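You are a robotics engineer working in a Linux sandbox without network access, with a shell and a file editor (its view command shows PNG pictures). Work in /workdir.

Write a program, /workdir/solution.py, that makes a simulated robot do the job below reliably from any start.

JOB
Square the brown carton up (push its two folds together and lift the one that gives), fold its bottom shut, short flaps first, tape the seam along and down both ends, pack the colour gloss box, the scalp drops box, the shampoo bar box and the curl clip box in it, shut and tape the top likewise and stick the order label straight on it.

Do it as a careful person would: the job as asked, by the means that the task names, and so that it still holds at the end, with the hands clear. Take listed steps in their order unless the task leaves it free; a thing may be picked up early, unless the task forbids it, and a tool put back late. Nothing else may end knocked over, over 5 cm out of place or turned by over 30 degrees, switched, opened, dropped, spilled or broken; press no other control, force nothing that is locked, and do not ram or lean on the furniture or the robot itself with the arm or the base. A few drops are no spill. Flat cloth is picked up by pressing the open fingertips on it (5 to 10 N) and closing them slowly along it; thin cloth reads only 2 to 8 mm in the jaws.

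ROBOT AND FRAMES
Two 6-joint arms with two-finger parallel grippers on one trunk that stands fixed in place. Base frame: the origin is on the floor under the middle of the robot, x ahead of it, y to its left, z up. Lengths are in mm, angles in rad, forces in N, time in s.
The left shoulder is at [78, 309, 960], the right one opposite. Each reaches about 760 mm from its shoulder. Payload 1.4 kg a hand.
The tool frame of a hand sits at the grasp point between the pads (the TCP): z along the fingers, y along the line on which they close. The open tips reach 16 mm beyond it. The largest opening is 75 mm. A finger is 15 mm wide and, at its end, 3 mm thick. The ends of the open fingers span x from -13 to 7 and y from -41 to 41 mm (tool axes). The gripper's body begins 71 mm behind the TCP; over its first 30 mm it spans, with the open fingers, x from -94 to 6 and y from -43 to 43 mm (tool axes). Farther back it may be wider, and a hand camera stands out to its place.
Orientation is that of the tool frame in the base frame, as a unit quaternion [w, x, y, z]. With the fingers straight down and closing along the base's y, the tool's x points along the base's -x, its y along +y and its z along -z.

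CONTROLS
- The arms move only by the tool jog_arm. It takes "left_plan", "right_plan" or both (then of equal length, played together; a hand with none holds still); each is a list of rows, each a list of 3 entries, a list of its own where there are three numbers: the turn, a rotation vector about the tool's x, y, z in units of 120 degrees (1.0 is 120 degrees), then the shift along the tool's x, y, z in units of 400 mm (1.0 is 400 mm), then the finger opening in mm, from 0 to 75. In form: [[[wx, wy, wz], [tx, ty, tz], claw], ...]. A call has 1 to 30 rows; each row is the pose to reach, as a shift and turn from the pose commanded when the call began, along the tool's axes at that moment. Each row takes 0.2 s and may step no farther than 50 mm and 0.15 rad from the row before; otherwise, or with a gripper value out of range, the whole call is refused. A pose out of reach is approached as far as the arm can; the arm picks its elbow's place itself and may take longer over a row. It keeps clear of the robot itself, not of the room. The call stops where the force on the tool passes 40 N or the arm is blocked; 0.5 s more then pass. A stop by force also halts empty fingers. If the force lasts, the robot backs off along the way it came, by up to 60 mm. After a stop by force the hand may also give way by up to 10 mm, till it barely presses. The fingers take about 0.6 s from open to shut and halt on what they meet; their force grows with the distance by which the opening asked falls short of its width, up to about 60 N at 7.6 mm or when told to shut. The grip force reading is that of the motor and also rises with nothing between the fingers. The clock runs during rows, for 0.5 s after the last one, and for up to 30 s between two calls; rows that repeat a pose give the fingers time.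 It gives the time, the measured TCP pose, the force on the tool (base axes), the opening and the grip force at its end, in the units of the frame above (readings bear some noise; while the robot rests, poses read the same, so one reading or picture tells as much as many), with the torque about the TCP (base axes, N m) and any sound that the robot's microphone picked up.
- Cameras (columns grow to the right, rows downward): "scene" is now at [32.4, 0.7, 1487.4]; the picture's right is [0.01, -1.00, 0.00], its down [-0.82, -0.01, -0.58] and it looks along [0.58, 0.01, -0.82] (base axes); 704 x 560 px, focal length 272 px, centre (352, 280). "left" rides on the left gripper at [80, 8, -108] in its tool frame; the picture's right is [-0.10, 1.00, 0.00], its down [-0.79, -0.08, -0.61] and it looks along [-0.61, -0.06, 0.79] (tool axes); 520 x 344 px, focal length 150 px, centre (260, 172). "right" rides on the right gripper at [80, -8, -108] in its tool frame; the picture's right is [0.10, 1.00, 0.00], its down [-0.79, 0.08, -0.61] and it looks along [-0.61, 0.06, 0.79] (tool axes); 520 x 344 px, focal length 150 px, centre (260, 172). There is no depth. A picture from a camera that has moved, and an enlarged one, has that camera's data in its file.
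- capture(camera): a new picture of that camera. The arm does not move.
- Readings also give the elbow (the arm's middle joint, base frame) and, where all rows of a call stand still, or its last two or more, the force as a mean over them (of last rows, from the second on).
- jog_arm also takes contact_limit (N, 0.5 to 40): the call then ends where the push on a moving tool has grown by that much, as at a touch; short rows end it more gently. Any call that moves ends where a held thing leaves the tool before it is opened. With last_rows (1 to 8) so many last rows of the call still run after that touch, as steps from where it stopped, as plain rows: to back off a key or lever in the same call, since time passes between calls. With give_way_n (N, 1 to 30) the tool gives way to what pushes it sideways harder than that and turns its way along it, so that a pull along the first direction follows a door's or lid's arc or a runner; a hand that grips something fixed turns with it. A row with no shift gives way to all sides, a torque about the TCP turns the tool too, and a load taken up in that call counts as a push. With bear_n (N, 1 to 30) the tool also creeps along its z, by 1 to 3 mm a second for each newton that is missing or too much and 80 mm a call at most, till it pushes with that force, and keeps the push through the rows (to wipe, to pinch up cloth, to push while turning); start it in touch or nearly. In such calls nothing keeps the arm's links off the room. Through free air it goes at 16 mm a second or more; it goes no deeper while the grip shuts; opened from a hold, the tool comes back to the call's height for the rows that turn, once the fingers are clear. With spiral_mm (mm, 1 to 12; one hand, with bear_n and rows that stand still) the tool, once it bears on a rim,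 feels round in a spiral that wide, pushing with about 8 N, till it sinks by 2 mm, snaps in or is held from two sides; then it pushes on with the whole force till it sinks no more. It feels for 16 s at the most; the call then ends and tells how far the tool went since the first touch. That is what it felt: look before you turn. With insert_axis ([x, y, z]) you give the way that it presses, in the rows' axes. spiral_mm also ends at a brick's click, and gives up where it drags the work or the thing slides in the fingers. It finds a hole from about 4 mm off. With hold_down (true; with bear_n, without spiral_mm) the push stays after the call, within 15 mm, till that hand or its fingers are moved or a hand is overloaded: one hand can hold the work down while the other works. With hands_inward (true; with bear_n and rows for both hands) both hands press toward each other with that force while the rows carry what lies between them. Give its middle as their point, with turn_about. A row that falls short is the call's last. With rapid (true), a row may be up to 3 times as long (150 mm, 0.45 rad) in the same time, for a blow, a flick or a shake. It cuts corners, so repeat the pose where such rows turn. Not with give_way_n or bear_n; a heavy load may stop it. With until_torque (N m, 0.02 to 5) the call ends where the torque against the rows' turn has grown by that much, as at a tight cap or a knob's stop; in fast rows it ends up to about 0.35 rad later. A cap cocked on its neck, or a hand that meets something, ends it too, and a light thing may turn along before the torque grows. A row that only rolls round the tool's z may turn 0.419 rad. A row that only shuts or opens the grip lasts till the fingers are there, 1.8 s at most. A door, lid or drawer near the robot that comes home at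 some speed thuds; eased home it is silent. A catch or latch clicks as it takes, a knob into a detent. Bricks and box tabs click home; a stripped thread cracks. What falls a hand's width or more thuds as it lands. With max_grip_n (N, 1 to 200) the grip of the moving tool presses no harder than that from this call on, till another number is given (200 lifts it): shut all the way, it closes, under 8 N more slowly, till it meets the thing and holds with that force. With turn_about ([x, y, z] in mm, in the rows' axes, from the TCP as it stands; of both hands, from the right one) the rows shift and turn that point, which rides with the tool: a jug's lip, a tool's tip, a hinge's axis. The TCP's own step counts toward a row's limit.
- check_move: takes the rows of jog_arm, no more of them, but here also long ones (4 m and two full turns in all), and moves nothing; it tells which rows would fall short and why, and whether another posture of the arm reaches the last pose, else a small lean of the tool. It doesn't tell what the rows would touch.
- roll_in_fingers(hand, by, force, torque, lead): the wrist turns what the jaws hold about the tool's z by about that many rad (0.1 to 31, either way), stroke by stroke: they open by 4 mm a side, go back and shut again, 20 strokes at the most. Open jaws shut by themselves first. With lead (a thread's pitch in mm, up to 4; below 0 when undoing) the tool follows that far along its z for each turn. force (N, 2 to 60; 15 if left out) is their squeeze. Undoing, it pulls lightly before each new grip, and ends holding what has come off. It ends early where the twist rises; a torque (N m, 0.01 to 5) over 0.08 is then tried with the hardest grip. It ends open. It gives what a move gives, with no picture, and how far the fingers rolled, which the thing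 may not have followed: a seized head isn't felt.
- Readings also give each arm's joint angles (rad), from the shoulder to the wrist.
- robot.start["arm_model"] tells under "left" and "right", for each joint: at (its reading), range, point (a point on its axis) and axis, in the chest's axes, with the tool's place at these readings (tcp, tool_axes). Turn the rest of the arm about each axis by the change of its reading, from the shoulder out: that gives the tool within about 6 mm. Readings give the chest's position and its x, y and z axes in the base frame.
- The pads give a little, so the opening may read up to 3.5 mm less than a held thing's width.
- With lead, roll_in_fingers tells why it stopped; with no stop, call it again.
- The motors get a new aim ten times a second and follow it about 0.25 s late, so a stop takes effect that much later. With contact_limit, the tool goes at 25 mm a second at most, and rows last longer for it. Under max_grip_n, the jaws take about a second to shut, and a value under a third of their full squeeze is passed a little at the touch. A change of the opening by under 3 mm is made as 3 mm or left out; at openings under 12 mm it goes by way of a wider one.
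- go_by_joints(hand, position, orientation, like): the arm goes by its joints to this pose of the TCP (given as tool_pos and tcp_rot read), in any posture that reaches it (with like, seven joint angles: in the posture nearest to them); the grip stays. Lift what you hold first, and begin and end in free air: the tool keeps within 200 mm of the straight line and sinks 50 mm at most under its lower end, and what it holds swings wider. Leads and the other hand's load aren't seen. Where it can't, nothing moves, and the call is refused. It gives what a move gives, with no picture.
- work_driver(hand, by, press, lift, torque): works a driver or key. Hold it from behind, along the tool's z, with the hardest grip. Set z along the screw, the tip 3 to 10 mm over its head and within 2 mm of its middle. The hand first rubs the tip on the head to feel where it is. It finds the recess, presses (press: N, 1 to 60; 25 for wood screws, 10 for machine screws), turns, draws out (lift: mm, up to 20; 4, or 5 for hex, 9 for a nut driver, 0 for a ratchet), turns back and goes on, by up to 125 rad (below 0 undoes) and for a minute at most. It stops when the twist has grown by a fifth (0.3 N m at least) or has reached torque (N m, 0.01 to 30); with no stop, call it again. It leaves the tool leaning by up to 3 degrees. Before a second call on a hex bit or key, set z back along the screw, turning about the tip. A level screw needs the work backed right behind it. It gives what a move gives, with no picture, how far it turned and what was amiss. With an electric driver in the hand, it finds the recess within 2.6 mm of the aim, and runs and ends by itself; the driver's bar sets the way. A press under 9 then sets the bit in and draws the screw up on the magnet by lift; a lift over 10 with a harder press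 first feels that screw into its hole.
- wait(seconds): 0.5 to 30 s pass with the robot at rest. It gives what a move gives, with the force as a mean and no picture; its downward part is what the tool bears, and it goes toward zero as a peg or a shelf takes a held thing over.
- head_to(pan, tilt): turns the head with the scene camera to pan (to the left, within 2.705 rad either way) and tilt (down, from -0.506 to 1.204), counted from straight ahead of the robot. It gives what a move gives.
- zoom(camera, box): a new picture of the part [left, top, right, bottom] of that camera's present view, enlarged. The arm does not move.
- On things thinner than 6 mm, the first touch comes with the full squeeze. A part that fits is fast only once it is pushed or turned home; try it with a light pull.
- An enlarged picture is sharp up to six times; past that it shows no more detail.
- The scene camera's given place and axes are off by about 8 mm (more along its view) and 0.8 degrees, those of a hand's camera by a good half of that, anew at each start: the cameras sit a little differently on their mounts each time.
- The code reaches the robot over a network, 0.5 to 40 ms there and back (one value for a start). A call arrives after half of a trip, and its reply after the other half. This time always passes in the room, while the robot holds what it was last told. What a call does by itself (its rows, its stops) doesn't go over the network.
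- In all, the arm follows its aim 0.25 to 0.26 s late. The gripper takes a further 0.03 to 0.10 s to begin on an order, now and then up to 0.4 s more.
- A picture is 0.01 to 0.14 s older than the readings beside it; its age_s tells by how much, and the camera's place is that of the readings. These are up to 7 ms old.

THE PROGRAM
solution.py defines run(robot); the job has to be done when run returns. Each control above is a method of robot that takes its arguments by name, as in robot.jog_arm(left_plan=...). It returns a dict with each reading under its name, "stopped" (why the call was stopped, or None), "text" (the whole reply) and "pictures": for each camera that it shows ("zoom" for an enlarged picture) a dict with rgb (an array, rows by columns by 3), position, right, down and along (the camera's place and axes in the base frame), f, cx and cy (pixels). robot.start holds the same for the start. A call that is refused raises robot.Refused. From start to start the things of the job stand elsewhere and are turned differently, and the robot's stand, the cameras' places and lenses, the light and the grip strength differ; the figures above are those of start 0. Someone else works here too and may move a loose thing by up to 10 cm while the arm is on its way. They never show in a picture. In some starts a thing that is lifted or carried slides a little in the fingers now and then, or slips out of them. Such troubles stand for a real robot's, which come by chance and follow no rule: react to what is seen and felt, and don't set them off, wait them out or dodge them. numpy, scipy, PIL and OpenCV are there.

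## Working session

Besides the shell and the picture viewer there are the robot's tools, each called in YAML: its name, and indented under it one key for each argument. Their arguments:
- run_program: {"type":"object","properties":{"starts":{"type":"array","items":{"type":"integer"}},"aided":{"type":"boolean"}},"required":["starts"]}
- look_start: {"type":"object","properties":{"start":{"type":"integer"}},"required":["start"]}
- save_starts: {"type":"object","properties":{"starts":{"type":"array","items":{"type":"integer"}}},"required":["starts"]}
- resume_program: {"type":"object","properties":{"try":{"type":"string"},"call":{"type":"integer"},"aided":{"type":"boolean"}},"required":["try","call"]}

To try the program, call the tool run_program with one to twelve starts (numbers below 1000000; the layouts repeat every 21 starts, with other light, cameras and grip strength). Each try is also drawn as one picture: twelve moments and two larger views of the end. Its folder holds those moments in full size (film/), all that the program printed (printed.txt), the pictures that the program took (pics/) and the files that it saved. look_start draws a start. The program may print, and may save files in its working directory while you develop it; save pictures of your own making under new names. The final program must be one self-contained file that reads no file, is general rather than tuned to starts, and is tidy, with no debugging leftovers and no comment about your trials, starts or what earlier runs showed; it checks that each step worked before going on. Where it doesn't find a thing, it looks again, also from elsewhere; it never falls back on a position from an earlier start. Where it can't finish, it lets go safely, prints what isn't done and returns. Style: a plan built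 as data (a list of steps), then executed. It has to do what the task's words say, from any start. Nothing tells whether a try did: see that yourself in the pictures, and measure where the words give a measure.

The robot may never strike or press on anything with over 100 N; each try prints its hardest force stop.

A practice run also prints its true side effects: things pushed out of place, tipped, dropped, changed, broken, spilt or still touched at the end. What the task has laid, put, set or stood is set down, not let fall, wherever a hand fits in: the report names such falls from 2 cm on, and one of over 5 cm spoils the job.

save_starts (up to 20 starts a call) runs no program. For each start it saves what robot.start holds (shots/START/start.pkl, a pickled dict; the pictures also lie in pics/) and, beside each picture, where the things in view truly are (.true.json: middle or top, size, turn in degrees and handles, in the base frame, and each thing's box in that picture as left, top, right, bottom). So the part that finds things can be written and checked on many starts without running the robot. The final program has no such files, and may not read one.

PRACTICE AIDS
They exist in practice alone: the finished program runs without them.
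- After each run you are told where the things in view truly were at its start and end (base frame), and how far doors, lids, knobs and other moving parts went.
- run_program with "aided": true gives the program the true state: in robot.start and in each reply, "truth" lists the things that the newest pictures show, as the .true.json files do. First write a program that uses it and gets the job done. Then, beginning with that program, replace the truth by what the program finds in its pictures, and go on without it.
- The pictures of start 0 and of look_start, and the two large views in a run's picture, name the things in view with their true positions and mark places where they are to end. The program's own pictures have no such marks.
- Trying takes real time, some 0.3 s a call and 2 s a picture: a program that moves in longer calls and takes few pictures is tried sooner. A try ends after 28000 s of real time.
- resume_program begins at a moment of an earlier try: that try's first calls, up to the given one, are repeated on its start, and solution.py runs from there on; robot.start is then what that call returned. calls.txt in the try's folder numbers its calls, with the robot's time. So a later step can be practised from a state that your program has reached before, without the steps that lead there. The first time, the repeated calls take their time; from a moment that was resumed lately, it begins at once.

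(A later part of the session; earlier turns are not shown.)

```bash
cd /workdir; ls; wc -l src/*.py; ls runs | tail -20
```

```text
__pycache__
dev
old
pics
runs
shots
solution.py
src
start0
v
   191 src/10_geometry.py
   476 src/20_arms.py
    99 src/30_things.py
   208 src/40_eyes.py
   253 src/45_fit.py
   240 src/60_job.py
    71 src/62_survey.py
   268 src/64_carry.py
   295 src/70_carton.py
   227 src/72_flaps.py
   119 src/74_tape.py
    32 src/76_pack.py
   141 src/78_label.py
    79 src/80_plan.py
  2699 total
089_start28
089_start29
089_start30
089_start31
089_start32
090_start33
090_start34
090_start35
090_start36
090_start37
090_start38
090_start39
090_start40
090_start41
090_start42
090_start43
090_start44
091_start35
092_start35
093_start35
```

```bash
cd /workdir; cat src/60_job.py
```

```text
# ---------------------------------------------------------------- the job

PARKED = {hand: Way(vec(170, 560 * side, 1000), rot(EZ, 60 * side) @ DOWN) for hand, side in SIDE.items()}
ABOVE_THE_TABLE = standing(620, -100, TABLE, 0, (700, 760, HEIGHT + 2 * FLAP))


@dataclass
class Held:
    """A thing in a hand: how and from where it was taken, and how it sits in the tool's axes."""
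    name: str
    hand: str
    hold: "Hold"
    origin: Solid
    seat: Solid

    def at(self, thing, force=ZERO):
        """The waypoint that brings it to this place."""
        R = thing.axes @ self.seat.axes.T
        return Way(thing.centre - R @ self.seat.centre, R, 0.0, force, ZERO)


class Job:
    """What is known of the table, and the means to look and to move."""

    def __init__(self, robot):
        self.body = Body(robot)
        self.eyes = Eyes(self.body)
        self.things = {}
        self.carton = FLAT
        self.held = self.work_spot = self.packing_spot = self.lane = self.gun_home = self.stroked = None
        self.taped = set()

    def solids(self, *without):
        solids = TRUNK + [thing.bears(part) for name, thing in self.things.items() if name not in without for part in kind_for(name, thing).bulk]
        return solids + ([] if "carton" in without else self.carton.solids())

    def screens(self, name):
        """What may stand between a camera and this thing."""
        goods = [self.carton.shell.bears(box) for box in self.carton.goods.values()]
        return self.solids(name, "table", *((GUN, "label feeder") if name == LABEL else ()))[len(TRUNK):] + goods

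    def top(self, margin=0):
        """The table's top: from where to where it reaches in x and in y."""
        corners = self.things["table"].corners()[:, :2]
        return np.column_stack([np.sort(corners, 0)[3] + margin, np.sort(corners, 0)[4] - margin])

    def on_table(self, solids):
        """How far within the table's rim these solids lie."""
        points, (low, high) = np.vstack([solid.corners()[:, :2] for solid in solids]), self.top().T
        return min((points - low).min(), (high - points).min())

    def slipped(self):
        return self.held is not None and self.body.arms[self.held.hand].width < min(self.held.hold.width - 1, 3)

    def idle(self, hand):
        return not self.body.arms[hand].goal.force.any() and not (self.held and self.held.hand == hand)

    def travel(self, exact=0, shun=(), **goals):
        """Through free air; a hand that has nothing to do gets out of the way."""
        away = {h: PARKED[h] for h, arm in self.body.arms.items() if self.idle(h) and norm(arm.goal.p - PARKED[h].p) > 1}
        self.body.travel([*self.solids(), *shun], exact, **{**away, **goals})

    def park(self, *hands):
        self.body.travel(self.solids(), **{hand: PARKED[hand] for hand in hands or SIDE})

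    def aim(self, stations, options):
        """For each hand, those of its optional tool axes with which it takes its stations most easily, apart from the other hand; and the ease.

        stations(hand, axes) gives the waypoints, each among its solids.
        """
        ranked = {}
        for hand, choices in options.items():
            eases = [(least(self.body.eases(hand, stations(hand, R))), R) for R in choices]
            ranked[hand] = [(ease, R, [self.body.arms[hand].spheres_at(way)[6:] for way, _ in stations(hand, R)])
                            for ease, R in sorted(eases, key=lambda pair: pair[1][2, 2] / 20 - pair[0])[:60]]

        def checks(choice):
            yield from (ease for ease, _, _ in choice)
            for one, other in combinations(choice, 2):
                yield from (np.interp(apart(a, b), (-25, 12, 50), (-1, 0.5, 1)) for a, b in zip(one[2], other[2]))

        choice, ease = best_of([(sum(1 + R[2, 2] for _, R, _ in choice) / 40, choice) for choice in product(*ranked.values())], checks)
        log("aim", round(ease, 2), [(h[0], round(e, 2), R[:, 2].round(2).tolist(), R[:, 0].round(2).tolist()) for h, (e, R, _) in zip(ranked, choice or ())])
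        return {hand: R for hand, (_, R, _) in zip(ranked, choice or ())}, ease


def least(eases):
    """The least of some eases, 1 at most; one under 0 is bad enough."""
    low = 1.0
    for ease in eases:
        low = min(low, ease)
        if low < 0:
            break
    return low


def feasible(found, what):
    """What a search found, if it can be done at all."""
    option, ease = found
    if ease < 0.05:
        raise Failed(f"no way to {what}")
    return option


@lru_cache(maxsize=None)
def downward(most):
    """Tool axes that lean by up to so much from straight down, to all sides and at every roll."""
    leans = [(0, 0)] + [(lean, side) for lean in range(12, most + 1, 12) for side in np.linspace(0, 360, 6 + lean // 4, endpoint=False)]
    return [rot(heading(side + 90), -lean) @ rot(EZ, roll) @ DOWN for lean, side in leans for roll in range(0, 360, 30)]


def astride(across, leans=range(-60, 61, 5)):
    """Tool axes that close along this level line, at any lean."""
    return [frame(rot(across, lean) @ -EZ, y=side * across) for lean in leans for side in (1, -1)]


def view(job, hand, target, toward, distance, span, shun=()):
    """A picture of the target from a hand's camera, looking past its fingers and what they hold in about this direction."""
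    arm, other, solids = job.body.arms[hand], job.body.arms[OTHER[hand]], [*job.solids(), *shun]
    (eye, axes), other = job.eyes.mounts[hand], other.spheres_at(other.goal)
    own = np.vstack([hand_spheres(hand, round(arm.goal.grip))[:-3], arm.load.spheres])
    ranges = np.linalg.norm(own[:, :3] - eye, axis=1)
    rays = [rot(EY, up) @ rot(axes[:, 1], aside) @ axes[:, 2] for up, aside in product((0, 15, 30), (-45, -30, 0, 30, 45))]
    rays = [ray for ray in rays if (np.arccos((own[:, :3] - eye) @ ray / ranges) - np.arcsin(np.minimum(own[:, 3] / ranges, 1))).min() > 0.12]
    straight = frame(toward, x=vec(0.3, 0.2, 0.9))
    options = []
    for lean, ray, roll in product((0, 20, 40), rays, range(0, 360, 30)):
        for side in range(0, 360, 45 if lean else 360):
            R = straight @ rot(heading(side), lean) @ rot(EZ, roll) @ frame(ray, y=EY).T
            way = Way(target - R @ (eye + distance * ray), R, arm.goal.grip)
            options.append((lean / 100 + norm(arm.solve(way) - arm.q) / 8, way))

    def checks(way):
        yield from job.body.eases(hand, [(way, solids)])
        yield min(gaps(arm.spheres_at(way), solids).min() / 25, apart(arm.spheres_at(way), other) / 60)

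    job.travel(shun=shun, **{hand: feasible(best_of(options, checks), "get a good view")})
    return job.eyes.look(hand, target, span)


def clear_picture(job, solids, span, movable=tuple(SIDE)):
    """A picture of these solids from the head, with an arm parked first if it hides much of them and is free to go."""
    points = np.vstack([solid.outline()[:, :3] for solid in solids])
    whole, arms = job.eyes.placed(job.eyes.whole["scene"]), job.body.arms
    column, row = np.clip(whole.pixels(points), 0, whole.size - 1).astype(int).T
    hiding = [hand for hand in movable if whole.covered(arms[hand].spheres(arms[hand].q, arms[hand].width))[row, column].mean() > 0.12]
    if hiding:
        job.park(*hiding)
    return job.eyes.look("scene", points.mean(0), span)


def glances(job, solids, span, movable=tuple(SIDE)):
    """Pictures in which a thing should show, each with how far from its last place to seek it there:
    one close up from the head, and if the arms are free a wide one and one from each hand, high over all that may stand on the table."""
    yield clear_picture(job, solids, span, movable), 120
    if len(movable) == 2:
        middle = np.mean([solid.centre for solid in solids], 0)
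        job.park()
        yield job.eyes.look("scene", middle, span + 500), 330
        for hand in SIDE:
            with suppress(Failed):
                yield view(job, hand, middle, unit(level(middle - shoulder_of(hand))) - 1.2 * EZ, 450, 1000, [ABOVE_THE_TABLE]), 330


def find(job, name):
    thing = job.things[name]
    kind, place, others = kind_for(name, thing), place_of(thing), job.screens(name)
    for picture, reach in glances(job, kind.parts(place), 320 + max(kind.size)):
        found = kind.confirm(place, [picture], others)
        if found is None:
            found = kind.seek(round_about(place, reach), [picture], others)
        if found is not None:
            job.things[name] = kind.at(*found)
            return job.things[name]
    raise Failed(f"the {name} is not to be seen")


def seen_from(job, hand, name, thing):
    """The exact place of a thing that should lie here, as the hand over it sees it; None if it is not there."""
    kind = replace(kind_for(name, thing), foot=thing.centre[2] - thing.size[2] / 2)
    found = kind.confirm(np.r_[place_of(thing), 0], [job.eyes.look(hand, thing.centre, 2.2 * max(thing.size))], job.screens(name))
    return None if found is None else kind.at(*found)


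def scan_flap(job, carton, picture, key):
    """The carton with this flap at the angle at which its free edges lie best on the picture's; those that show on its crease tell nothing."""
    others = [solid for solid in carton.solids() if norm(solid.centre - carton.flap(*key).centre) > 1] + job.screens("carton")
    across = unit(np.cross(carton.wall(key[0]).axes[:, 0], carton.hinge(*key)[0] - picture.p))

    def support(angle):
        flaps = [carton.folded(key[:1], key[1], angle).flap(*key)]
        tracing = Tracing(picture, flaps, others, None, 12)
        free = ramp(np.abs((tracing.points(flaps) - picture.p) @ across), 5, 10)
        return free @ (tracing.scores(np.zeros(len(free))) - 0.4) - abs(angle - carton.flaps[key]) / 12

    return carton.folded(key[:1], key[1], max(range(-20, 93, 2), key=support))


def fit_carton(job, known, picture, flaps, shear):
    """The carton as the picture shows it near this guess, and how well it fits."""
    def fitted(guess, doubt):
        def carton(v):
            return guess.placed(*v[:3], angle=v[3], flaps={**guess.flaps, **dict(zip(flaps, v[4:]))})

        values = np.r_[place_of(guess), guess.angle, [guess.flaps[key] for key in flaps]]
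        found, score = fit(lambda v: carton(v).solids(), values, (5, 5, 3, shear, *[doubt] * len(flaps)), [picture], job.screens("carton"), reaches=(14, 6, 3))
        return carton(found), score

    carton, score = fitted(known, 0)
    for key in 2 * list(flaps):
        carton = scan_flap(job, carton, picture, key)
    return fitted(carton, 3) if flaps else (carton, score)


def measure(job, *guesses, flaps=(), shear=0.0, movable=tuple(SIDE)):
    """Look at the carton and note how it stands: as known, or as one of these guesses. These flaps may have moved, and its squareness by about shear.

    The farther a fit is from what is known, the better it has to be.
    """
    for picture, reach in glances(job, job.carton.solids(), 600, movable):
        maps, twists = edge_maps(picture), range(-reach // 4, reach // 4 + 1, 4)
        fits = [fit_carton(job, job.carton, picture, flaps, shear)]
        for guess in (job.carton, *guesses):
            shift = sweep(picture, maps, guess.solids(), job.screens("carton"), guess.centre, reach, twists)
            carton, score = fit_carton(job, guess.placed(*place_of(guess) + shift), picture, flaps, shear)
            fits.append((carton, score - norm(shift[:2]) / 4000 - 0.02 * (guess is not job.carton)))
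        carton, score = max(fits, key=lambda pair: pair[1])
        if score > 0.39:
            job.carton = carton
            return carton
    raise Failed("the carton is not as it should be")


def glimpse(job, *guesses, shear):
    """Measure the carton if enough of it shows between the hands at work."""
    with suppress(Failed):
        measure(job, *guesses, shear=shear, movable=())
    return job.carton
```

```bash
cd /workdir; cat src/70_carton.py
```

```text
# ---------------------------------------------------------------- squaring and turning the carton

WORK_YAW = 105.0
# The right fingertip's way: its angle and radius about the lower layer's right crease, the hand's tilt, its push and its height.
ARC = [(0, 142, 25, 2, -6), (6, 141, 25, 3), (13, 141, 32, 3), (21, 141, 45, 3),
       (30, 135, None, 3), (42, 125, None, 3), (60, 120, None, 1), (80, 120, None, 1), (100, 120, None, 1)]


class Squaring:
    """The hands' places for squaring a flat carton: the left one pins the ledge by which the lower layer's flap
    stands out, and so holds the left fold, while the right one pushes the right fold toward it and lifts it."""

    def __init__(self, flat):
        self.along = along = unit(level(flat.along))
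        self.away = away = np.cross(along, EZ)
        left_fold, self.hinge = (level(crease) + TABLE * EZ for crease in flat.creases()[:2])
        self.ledge = left_fold - 115 * along - (HEIGHT / 2 + FLAP) * away
        self.pin = frame(0.75 * away - 0.4 * along - EZ, y=away)
        self.slant = frame(0.3 * away + 0.7 * along - 0.7 * EZ, x=-away)

    def pinning(self, depth, height, force=ZERO):
        return tip_at(self.ledge + depth * self.away + height * EZ, self.pin, force=force)

    def pushing(self, angle, radius, tilt=None, push=0.0, height=0.0):
        R = self.slant if tilt is None else frame(sin(tilt) * self.along - cos(tilt) * EZ, x=-self.away)
        point = self.hinge + radius * (sin(angle) * EZ - cos(angle) * self.along) + height * EZ
        return tip_at(point, R, force=push * (self.along + EZ / 3))


def squaring_eases(job, flat):
    plan, around, loose = Squaring(flat), job.solids("carton"), job.solids("carton", "table")
    yield (plan.ledge[0] - job.top()[0, 0]) / 20
    yield from job.body.eases("right", [(way, around) for way in (plan.pushing(0, 166, 25), plan.pushing(21, 141, 45), plan.pushing(137, 110))])
    yield from job.body.eases("left", [(plan.pinning(-8, 4), around)])
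    yield from (clearance(flat.sheared(angle).solids(), loose) / 10 for angle in (2, 135))


def lay_ready(job):
    """Slide the flat carton to where it can be squared and bent past square without touching anything."""
    for _ in range(4):
        start = measure(job)
        if least(squaring_eases(job, start)) > 0.55:
            return
        options = [(norm(shift[:2]) / 400 + abs(yaw - start.yaw) / 200, start.placed(*start.centre[:2] + shift, yaw))
                   for shift in grid((-60, 121, 10), (-90, 121, 10)) for yaw in range(75, 111, 5)]
        goal, ease = best_of(options, lambda flat: squaring_eases(job, flat))
        log('lay', place_of(start), '->', place_of(goal), round(ease, 2))
        if ease < least(squaring_eases(job, start)) + 0.15:
            break
        course = [start.placed(*place_of(start) + f * (place_of(goal) - place_of(start))) for f in np.linspace(0, 1, 5)]
        drag(job, "carton", {hand: [there.shell.at(115 * side, 3, 0) for there in course] for hand, side in SIDE.items()}, 6)
        job.carton = goal
    feasible((None, least(squaring_eases(job, measure(job)))), "square the carton")


def pin_ledge(job, plan, height):
    """Feel for the table, go at this height above it up to the upper layer's edge and press down; gives how high the fingertip then rests."""
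    body = job.body
    body.move(plan.pinning(-8, 15), step=8, exact=1)
    body.move(plan.pinning(-8, 0, -2 * EZ), step=2, hold=2, tag='table')
    table = body.left.tip[2] - TABLE
    for depth in (-8, -3, 1, 5, 8):
        body.move(plan.pinning(depth, table + height), exact=3)
    body.move(plan.pinning(8, table + 3, 2 * plan.away - 12 * EZ), hold=2, tag='press')
    return body.left.tip[2] - TABLE - table


def lift_fold(job, plan, first):
    """Push the right fold toward the pinned one and lift it, from this point of its arc on; whether it gives."""
    body, start = job.body, job.carton
    if first == 0:
        body.move(right=plan.pushing(0, 166, 25, height=15), step=8, exact=1)
        body.move(right=plan.pushing(0, 166, 25, height=-6), step=3, hold=2)
    body.move(right=plan.pushing(*ARC[first]), step=4, hold=2, tag='touch')
    if first == 0 and (body.right.goal.p - body.right.p) @ plan.along < 3:
        return False
    if first < 3:
        body.move(right=[plan.pushing(*point) for point in ARC[first + 1:4]], step=3, turn=2, hold=1, tag='lift')
        job.carton = start.sheared(22)
        if glimpse(job, start, shear=6).angle < 10:
            job.carton = start
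            return False
    body.move(right=[plan.pushing(*point) for point in ARC[max(first, 4):]], step=8, turn=3)
    return True


def square_up(job):
    """Open the carton and bend it past square, so that its creases spring back to square. The ledge is narrow, and may take some tries."""
    body, height = job.body, 6.0
    for _ in range(6):
        if measure(job, *(job.carton.sheared(angle) for angle in (2, 20, 40, 60, 80, 95)), shear=8).angle < 12:
            lay_ready(job)
        start = job.carton
        if start.angle > 80:
            return
        plan = Squaring(start)
        first = max((k for k, point in enumerate(ARC) if point[0] < start.angle - 12), default=0)
        angle, _, tilt = ARC[first][:3]
        ready = plan.pushing(angle, 166 + 14 * (first > 0), tilt, height=35 * (first < 2))
        job.travel(left=plan.pinning(-12, 35), right=ready)
        rest = pin_ledge(job, plan, height)
        if 1.5 < rest < 7.5 and lift_fold(job, plan, first):
            body.move(right=[plan.pushing(120, 112), plan.pushing(137, 110)], step=8, hold=2, tag='over')
            job.carton, ready = start.sheared(88), plan.pushing(60, 150)
            body.wait(7)
            body.move(right=[plan.pushing(angle, 110) for angle in (120, 100, 80, 60)], step=12)
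        else:
            log('MISS', round(rest, 1), height)
            height += 0.8 * np.sign(4 - rest)
        body.move([plan.pinning(8, 18), plan.pinning(-35, 30)], ready, step=10)
    raise Failed("the carton does not open")


def on_flap(flap, hold, grip, off=0):
    """The jaws on a flap, or drawn so far off it: so far along it, slanted so much in its plane, and with the camera to this side."""
    shift, slant, side = hold
    along, normal, out = flap.axes.T
    return Way(flap.at(shift, 0, 10 + off), frame(sin(slant) * along - cos(slant) * out, y=side * normal), grip, ZERO, ZERO)


def raising(start, x, y, yaw):
    """The poses through which the lying carton turns up over its far edge, or the standing one slides, to stand at this place."""
    axis, twist, lying, course = unit(level(start.along)), wrap(yaw - start.yaw, 180), start.axes[2, 2] > -0.9, []
    for angle, share, lift in ((0, 0, 0), (15, 0.1, 14), (30, 0.4, 24), (55, 0.8, 30), (78, 1, 26), (90, 1, 16), (90, 1, -3)):
        there = start.put(start.centre[:2] + share * (vec(x, y) - start.centre[:2]), rot(EZ, share * twist) @ rot(axis, lying * angle) @ start.axes)
        course.append(replace(there, centre=there.centre + lift * EZ))
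    return [start.folded(["back"], BOTTOM, -15) if lying else start] + course[1:]


def stand_up(job):
    """Take the carton by a flap, which leaves it square, and stand it on the flaps of its top at the work spot."""
    body, start, key = job.body, measure(job, shear=3), ("back", BOTTOM)
    if start.axes[2, 2] < -0.9 and norm(start.centre[:2] - job.work_spot) < 65 and abs(wrap(start.yaw - WORK_YAW, 180)) < 20:
        return
    around, loose = job.solids("carton"), job.solids("carton", "table")
    options = []
    for dx, dy, yaw in product((0, 20, 40), (0, -20, 20, -40, 40), (WORK_YAW, 95)):
        course = raising(start, *job.work_spot + (dx, dy), yaw)
        room = min(clearance(there.solids(), loose) for there in course[2:]) / 12
        among = [(there.flap(*key), around + [s for s in there.solids() if norm(s.centre - there.flap(*key).centre) > 1]) for there in course]
        options += [((dx + abs(dy)) / 200 + (WORK_YAW - yaw) / 100 + (abs(shift) + abs(slant)) / 500, (hand, (shift, slant, side), course, room, among))
                    for hand, shift, slant, side in product(SIDE, (0, -25, 25, -50, 50), range(-60, 61, 10), (1, -1))]

    def checks(option):
        hand, hold, _, room, among = option
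        yield room
        yield gaps(body.arms[hand].spheres_at(on_flap(among[-1][0], hold, 4))[16:], [among[-1][0]]).min() / 8
        yield from body.eases(hand, [(on_flap(flap, hold, 4), solids) for flap, solids in among[1:-1]])
        yield from body.eases(hand, [(on_flap(flap, hold, 50, back), solids) for flap, solids in (among[0], among[-1]) for back in (0, 52)])

    found = best_of(options, checks)
    hand, hold, course, _, _ = feasible(found, "stand the carton up")
    log('hold', hand, hold, place_of(course[-1]), round(found[1], 2))
    arm, grasp = body.arms[hand], on_flap(course[0].flap(*key), hold, 0.0)
    round_it = replace(on_flap(start.flap(*key), hold, 50), R=grasp.R)
    job.travel(exact=1, **{hand: round_it.moved(58 * start.flap(*key).axes[:, 2])})
    body.move(**{hand: round_it}, step=15, exact=1)
    body.move(**{hand: grasp}, hold=9, max_grip_n=25, tag='clamped')
    if not 1 < arm.width < 8:
        raise Failed("the flap is not in the fingers")
    body.move(**{hand: [on_flap(there.flap(*key), hold, 0.0) for there in course[1:-1]]}, step=14, turn=5, tag='led')
    body.move(**{hand: on_flap(course[-1].flap(*key), hold, 0.0)}, step=8, turn=4, exact=1, tag='set')
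    body.move(**{hand: Way(grip=50.0)}, hold=2, max_grip_n=200)
    body.move(**{hand: arm.goal.moved(55 * EZ)}, step=15)
    job.carton = course[-1].put(course[-1].centre)
    if measure(job, start, shear=3).axes[2, 2] > -0.9:
        raise Failed("the carton has fallen back")


def pinch_spots(carton, axis, point):
    """Spots on the two walls across this axis of the carton, in line with this point, for the hand on either side:
    each one's place and the way into its wall, in the carton's axes."""
    side, spots = np.sign(carton.axes[1, axis]), {}
    for hand in SIDE:
        wall = max(map(carton.wall, WALLS), key=lambda wall: -side * SIDE[hand] * wall.axes[:, 1] @ carton.axes[:, axis])
        inward = wall.axes[:, 1]
        spots[hand] = (point - ((point - wall.centre) @ inward + BOARD / 2) * inward - carton.centre) @ carton.axes, inward @ carton.axes
    return spots


@dataclass
class Lead:
    """The carton's way through some poses, led by a fingertip on each of two spots that push so hard and weigh on it so much."""
    course: list
    spots: dict
    force: float
    weighs: tuple = (0.0,)

    def touch(self, hand, R, k, push):
        there, (place, way) = self.course[k], self.spots[hand]
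        tip = touching(there.shell.at(*place), there.axes @ way, R, push)
        return replace(tip, force=tip.force - self.weighs[min(k, len(self.weighs) - 1)] * EZ) if push > 0 else tip

    def plan(self, job):
        """The tool axes for each hand, and the ease."""
        last, around = len(self.course) - 1, job.solids("carton")
        room = min(clearance(there.solids(), job.solids("carton", "table")) for there in self.course[last // 2:]) / 10
        if room < 0:
            return None, room
        marks = [(0, -25), (last, -25)] + [(k, 0) for k in {0, last // 3, 2 * last // 3, last}]
        among = [around + self.course[k].solids() for k, _ in marks]
        options = {h: [R for R in downward(72) if min(R[:, 2] @ there.axes @ way for there in self.course) > 0.25] for h, (_, way) in self.spots.items()}
        R, ease = job.aim(lambda h, axes: [(self.touch(h, axes, *mark), solids) for mark, solids in zip(marks, among)], options)
        return R, min(ease, room)

    def run(self, job):
        body, last, R = job.body, len(self.course) - 1, feasible(self.plan(job), "lead the carton")

        def both(stations, push):
            return {h: [self.touch(h, R[h], k, push) for k in stations] for h in SIDE}

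        job.travel(**{h: self.touch(h, R[h], 0, -25) for h in SIDE})
        body.move(**both([0], -7), exact=2, tag='near')
        body.move(**both([0], self.force), step=4, hold=1)
        for k in range(1, last + 1, 3):
            body.move(**both(range(k, min(k + 3, last + 1)), self.force), step=10, hold=1)
        body.move(**both([last], 0), step=4)
        body.move(**both([last], -25), step=8)
        job.carton = self.course[-1]


def shoving(start, xy, twist, axis, lift):
    course = [start.placed(*start.centre[:2] + f * (xy - start.centre[:2]), start.yaw + f * twist)
              for f in np.linspace(0, 1, 4 + int(abs(twist) / 12))]
    course[1:-1] = [replace(there, centre=there.centre + lift * EZ) for there in course[1:-1]]
    return Lead(course, pinch_spots(start, axis, start.centre + 22 * EZ), 4 + len(start.goods) / 4)


def bring(job, xy, yaw, slack=20):
    """Slide and turn the carton to this place, a stroke at a time, each by a pair of walls that face the hands.

    Where it stands well over the table's edge, on which it could catch, it is lifted a little.
    """
    for _ in range(8):
        start = job.carton
        turn = (yaw - start.yaw + 100) % 360 - 100
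        if abs(turn) < slack / 3 and norm(xy - start.centre[:2]) < slack:
            return
        options, lift = [], 9 * (job.on_table(start.solids()) < -35)
        for axis in (0, 1):
            line = azimuth(start.axes[:, axis]) % 180
            if abs(start.axes[2, axis]) < 0.1 and 25 < line < 155:
                twists = {float(np.clip(turn, min(limit - line, 0), max(180 - limit - line, 0))) for limit in (32, 42, 52, 62)}
                options += [(abs(turn - twist) / 100 + abs(line + twist / 2 - 90) / 1000, shoving(start, xy, twist, axis, lift))
                            for twist in twists if abs(twist) > 10 or twist == turn]
        feasible(best_of(options, lambda lead: [lead.plan(job)[1]], 0.6), "turn the carton").run(job)
        measure(job, shear=1)
    raise Failed("the carton does not get to its place")


def seam_way(carton):
    """Along the carton, toward the robot's left."""
    return unit(level(carton.along)) * np.sign(carton.along[1])


def nearest_yaw(carton, yaw):
    return carton.yaw + wrap(yaw - carton.yaw, 180)


def tipping(start):
    """The carton tips away from the robot onto its next face, held by its end walls near their upper far corner."""
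    axis = seam_way(start)
    away = np.cross(axis, EZ)

    def extent(carton):
        spread = np.vstack([solid.corners() for solid in carton.solids()])
        return (spread @ away).max(), spread[spread[:, 2] < TABLE + 1.5] @ away

    far, course = extent(start)[0], []
    for angle in (0, 6, 14, 24, 34, 45, 57, 70, 82, 90):
        there = start.put(start.centre[:2], rot(axis, angle) @ start.axes)
        out, feet = extent(there)
        shift = min(far - (feet.max() if angle < 90 else feet.min()), far + 100 - out)
        course.append(replace(there, centre=there.centre + shift * away))
    corner = max(start.wall("left").corners(), key=lambda point: point @ (away + EZ))
    return Lead(course, pinch_spots(start, 0, corner - 16 * (away + EZ)), 5, (0, 1.5, 1.5, 1.5, 1, 0.5))


def turn_upright(job):
    """Tip the carton over twice, each time from a place with room behind it."""
    for _ in range(4):
        start = measure(job)
        if start.axes[2, 2] > 0.9:
            return
        near = job.top()[0, 0] + 62
        places = [start.placed(x, job.work_spot[1] + dy, nearest_yaw(start, yaw)) for x, dy, yaw in product((max(near, 370), near), (0, -40, 40, -80), (90, 100))]
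        options = [(0.1 + 0.01 * k, there) for k, there in enumerate(places)] + [(0, start)]
        there = feasible(best_of(options, lambda there: [tipping(there).plan(job)[1]], 0.6), "tip the carton over")
        bring(job, there.centre[:2], there.yaw, 15)
        before = job.carton
        tipping(before).run(job)
        measure(job, before)
    raise Failed("the carton does not tip over")
```

```bash
cd /workdir; cat src/72_flaps.py
```

```text
# ---------------------------------------------------------------- folding flaps

FACING = dict(zip(WALLS, WALLS[2:] + WALLS[:2]))
SPRINGS_BACK_TO = 0.6


@dataclass
class Touch:
    """Fingertips on the outer face of a flap at some angle, so far from its crease and from its middle; a radius under 0 is on the wall.

    They push so hard, dipping by so much from square to the face, and brace so hard along the crease; a push under 0 is a gap of so many mm.
    A firm touch presses the flap on the goods and is not to move it. A padded one is made with one pad of the open jaws,
    which does not slip as the fingers' sides do. A diving one leans the hand outward until it has to go down into the carton.
    """
    key: tuple
    angle: float
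    push: float
    radius: float
    aside: float = 0.0
    firm: bool = False
    dip: float = 0.0
    brace: float = 0.0
    manner: str = "plain"

    def on(self, carton, R, **changes):
        touch, (_, on, inward) = replace(self, **changes), carton.hinge(*self.key)
        crease = carton.wall(self.key[0]).axes[:, 0]
        square, way = (cos(angle) * inward - sin(angle) * on for angle in (touch.angle, touch.angle + self.dip))
        point, gap = carton.on_flap(*self.key, touch.angle, self.radius) + self.aside * crease, max(-touch.push, 0)
        force = (touch.push * way + self.brace * crease) * (touch.push > 0)
        if self.manner == "padded":
            grip = 38 + 1.6 * gap
            return tip_at(point - gap * square + R @ vec(2.5, grip / 2 * np.sign(R[:, 1] @ inward), 0), R, grip, force)
        if self.manner == "diving":
            R = rot(np.cross(inward, on), np.interp(touch.angle, (100, 132), (16, 0))) @ R
        return tip_at(touching(point, square, R, touch.push).tip, R, 0.0, force)

    def stances(self, carton):
        """The tool axes with which it may be made."""
        inward = carton.hinge(*self.key)[2]
        pointing = [np.tan(np.radians(lean)) * inward + np.tan(np.radians(tilt)) * np.cross(inward, EZ) - EZ
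                    for lean, tilt in product(range(8, 33, 4), range(-24, 25, 6))]
        return {"plain": downward(60),
                "padded": [frame(z, y=side * inward) for z in pointing for side in (1, -1)],
                "diving": [frame(z, x=side * (inward - EZ / 5)) for z in pointing for side in (1, -1)]}[self.manner]


def bending(carton, key, angles, aside=0.0, manner="plain"):
    """The touches that bend a flap on from where it rests through these angles, or till it lies on the goods.

    A long flap is pushed somewhat downward from the start, or the carton would tip over.
    """
    rest, limit, short = carton.flaps[key], free_swing(carton, key), key[0] in SHORT
    return [Touch(key, max(angle, rest), 4 * np.clip((angle - rest) / 14, 0, 1), 52, aside, dip=0 if short else np.clip(34 - angle, 0, 16), manner=manner)
            if angle <= limit else Touch(key, limit, 10, 52, firm=True, manner=manner) for angle in angles]


def propping(touches):
    """The touches on the facing wall that take up the level push of these."""
    return [Touch((FACING[touch.key[0]], touch.key[1]), 0, max(touch.push * cos(touch.angle), 0.5), -12) for touch in touches]


def holding(carton, short, long, angles, nearer, force):
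    """Both hands' touches where one first presses a short flap down on the goods, out of the way of the long flap that the other then bends.

    That one pushes so much nearer to it than the middle, or the carton would turn about the pressing finger.
    """
    pressed, turned_down = carton.wall(short[0]).axes, carton.wall(long[0]).axes
    touches = bending(carton, long, angles, -nearer * np.sign(pressed[:, 1] @ turned_down[:, 0]))
    swing, side = free_swing(carton, short), np.sign(turned_down[:, 1] @ pressed[:, 0])
    presses = [Touch(short, angle, push, 45, 30 * side, True, min(98 - angle, 0))
               for angle, push in zip(np.linspace(SPRINGS_BACK_TO * swing - 6, swing + 6, 6), (0, 1, 3, 4, 8, force))]
    braces = [replace(presses[-1], brace=-1.2 * side * touch.push * cos(touch.angle)) for touch in touches]
    return [replace(touches[0], push=-7)] * len(presses) + touches, presses + braces


def stages(first, last):
    return [*np.arange(first, last, 9), last, last]


def free_swing(carton, key):
    """How far a flap can be bent before it meets the goods, up to as far as it needs."""
    goods = [carton.shell.bears(box) for box in carton.goods.values()]
    return next((angle - 2 for angle in range(92, 149, 2) if goods and clearance([carton.folded(key[:1], key[1], angle).flap(*key)], goods) < 0), 148)


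def bent(carton, touches, k, share=1.0):
    """The carton with the flaps as both hands' touches have them at this stage."""
    angles = {course[k].key: course[k].angle for course in touches.values() if course[k].radius > 0}
    return replace(carton, flaps={**carton.flaps, **{key: max(share * angle, carton.flaps[key]) for key, angle in angles.items()}})


def plan_folding(job, touches):
    """The tool axes with which the hands go through these touches; and the ease."""
    carton, last = job.carton, len(touches["left"]) - 1
    marks = [(0, -22)] + [(k, 0) for k in (last // 3, last // 2, 2 * last // 3, last - 2)]
    among = [job.solids("carton") + bent(carton, touches, k).solids() for k, _ in marks]
    options = {h: course[0].stances(carton) for h, course in touches.items()}
    return job.aim(lambda h, axes: [(touches[h][k].on(carton, axes, push=push), solids) for (k, push), solids in zip(marks, among)], options)


def work_through(job, touches, R):
    """Lead the hands from stage to stage, and give the last one reached.

    What a crease takes is not known, and a finger that went on without its flap would slide down it: so at each stage they push harder till it follows.
    Pads that have taken hold draw the carton square, so that the short flaps pass between the long walls.
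    """
    body, effort, lag = job.body, 1.0, 0.0
    for k in range(1, len(touches["left"])):
        stage = {h: course[k] for h, course in touches.items()}
        working = [h for h, touch in stage.items() if touch.push > 0 and not touch.firm]
        for _ in range(10):
            ways = {h: touch.on(job.carton, R[h], push=touch.push * (effort if h in working else 1)) for h, touch in stage.items()}
            try:
                body.move(**ways, step=5, hold=1)
            except Crowded:
                effort *= 0.8
                break
            lag = sum((ways[h].p - body.arms[h].p) @ ways[h].force for h in working) / max([norm(ways[h].force) for h in working], default=1)
            log(f'  trace {k} f={effort:.1f} lag={lag:.0f}', *[f"{h[0]} a={stage[h].angle:.0f} e={(body.arms[h].p - ways[h].p).round()}" for h in SIDE])
            effort = float(np.clip(effort + lag / 25, 0.5, 3.5))
            if lag < 6:
                break
        if lag > 12 or max(arm.miss()[0] for arm in body.arms.values()) > 36:
            break
        if stage["left"].manner == "padded" and stage["left"].push > 2:
            job.carton = job.carton.squarer(5)
    return k


def fold(job, pairs):
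    """Go through the easiest of these pairs of touches, each with its cost, whose pushes balance, and hold on till the creases have set;
    whether they got to the end."""
    body = job.body
    choices = [(cost, dict(zip(SIDE, order))) for cost, pair in pairs for order in (pair, pair[::-1])]
    choices = [(cost, touches) for cost, touches in choices if np.subtract(*(touches[h][0].on(job.carton, DOWN).p[1] for h in SIDE)) > -90]
    touches = feasible(best_of(choices, lambda touches: [plan_folding(job, touches)[1]]), "fold the flaps")
    R = plan_folding(job, touches)[0]
    log('fold', {h: (course[-1].key, course[-1].aside) for h, course in touches.items()})

    def at(k, push, share=1.0):
        return {h: course[k].on(job.carton, R[h], angle=share * course[k].angle, push=push) for h, course in touches.items()}

    job.travel(exact=1, **at(0, -22))
    planned = job.carton
    if norm(glimpse(job, shear=1).centre - planned.centre) > 15 or abs(wrap(job.carton.yaw - planned.yaw)) > 6:
        raise Failed("the carton has moved")
    body.move(**at(0, -7), exact=2, tag='near')
    last = work_through(job, touches, R)
    body.wait(5)
    job.carton = bent(job.carton, touches, last, SPRINGS_BACK_TO)
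    for push, share in ((0, 0.83), (0, 0.66), (0, 0.5), (-16, 0.45)):
        body.move(**at(last, push, share), step=10)
    return last > len(touches["left"]) - 3


def flap_angles(job, names, end, *guesses):
    """Measure these flaps, which may also stand at any of these angles; the head cannot tell a short flap's angle finely."""
    job.park()
    carton = job.carton
    shapes = [replace(carton, flaps={**carton.flaps, **{(name, end): angle for name, angle in zip(names, angles) if angle is not None}})
              for angles in product((None, *guesses), repeat=len(names))]
    carton = measure(job, *shapes[1:], flaps=[(name, end) for name in LONG], shear=2)
    return [carton.flaps[name, end] for name in names]


def fold_short(job, end):
    """A flap springs back by two fifths, so the short ones are bent well past shut: else the long ones would catch on their corners.

    The open tube would fold up between two fingers that slip, so its flaps are begun with the pads.
    """
    if end == BOTTOM:
        stand_up(job)
    else:
        bring(job, job.work_spot, nearest_yaw(measure(job), WORK_YAW), 30)
    for manner, last in (("padded", 72), ("diving", 148))[end == TOP:]:
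        rest = min(job.carton.flaps[name, end] for name in SHORT)
        if rest < last / 2 or manner == "diving":
            through = fold(job, [(0, [bending(job.carton, (name, end), stages(rest, last), manner=manner) for name in SHORT])])
            if min(flap_angles(job, SHORT, end, 0)) < 35 or not through:
                raise Failed("the short flaps do not stay down")


def fold_long(job, end):
    """One after the other, while the other hand props the facing wall, or holds down a short flap till a long one keeps it down."""
    risen = [name for name in SHORT if free_swing(job.carton, (name, end)) < 135]
    for tries, force in enumerate((20, 25, 25, 25, 25)):
        courses = {(name, end): stages(angle, 90) for name, angle in zip(LONG, flap_angles(job, LONG, end, 10)) if angle < 42}
        if not courses:
            return
        if tries == len(courses) == 2:
            fold_short(job, end)
        bring(job, job.work_spot, nearest_yaw(job.carton, WORK_YAW), 36)
        if risen and len(courses) == 2:
            fold(job, [((50 - nearer) / 80, holding(job.carton, (risen[0], end), *course, nearer, force)) for course in courses.items() for nearer in (50, 35, 20)])
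        else:
            fold(job, [(0, (touches, propping(touches))) for touches in (bending(job.carton, *course) for course in courses.items())])
        job.carton = job.carton.folded(risen, end, 86)
    raise Failed("the long flaps do not fold")


def on_seam(carton, along, above=0.0, aside=0.0):
    """A point on the upper end of the standing carton, so far from its middle toward the robot's left and away from it."""
    d = seam_way(carton)
    return carton.centre + along * d + aside * np.cross(d, EZ) + ((HEIGHT + BOARD) / 2 + above) * EZ


def hold_shut(job, end, beside, force=14):
    """Press the long flaps down with the left hand's fingers astride the seam, and keep them so, clear of the right hand at this waypoint."""
    body, carton = job.body, job.carton
    shut = carton.folded(WALLS, end, 90)
    among = job.solids("carton") + shut.solids()

    def at(R, above, grip, share=0.0):
        return tip_at(on_seam(carton, 76, above), R, grip, -share * force * EZ)

    R = feasible(job.aim(lambda h, axes: [(at(axes, above, 44), among) if h == "left" else (beside, TRUNK) for above in (0, 30, 60)],
                         {"left": astride(np.cross(seam_way(carton), EZ)), "right": [beside.R]}), "hold the flaps")["left"]
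    job.travel(exact=1, left=at(R, 64, 70))
    body.move(left=[at(R, 36, 70), at(R, 22, 58, 0.5), at(R, 10, 46, 0.8), at(R, 1, 40, 1)], step=6, hold=2, tag='shut')
    job.carton = shut
    untaped = not any((name, end) in job.taped for name in SHORT)
    flaps = glimpse(job, *(shut.folded([name], end, 50) for name in LONG if untaped), shear=1).flaps
    if body.left.tip[2] - on_seam(carton, 76)[2] > 12 or min(flaps[name, end] for name in LONG) < 90:
        raise Failed("the long flaps do not shut")
```

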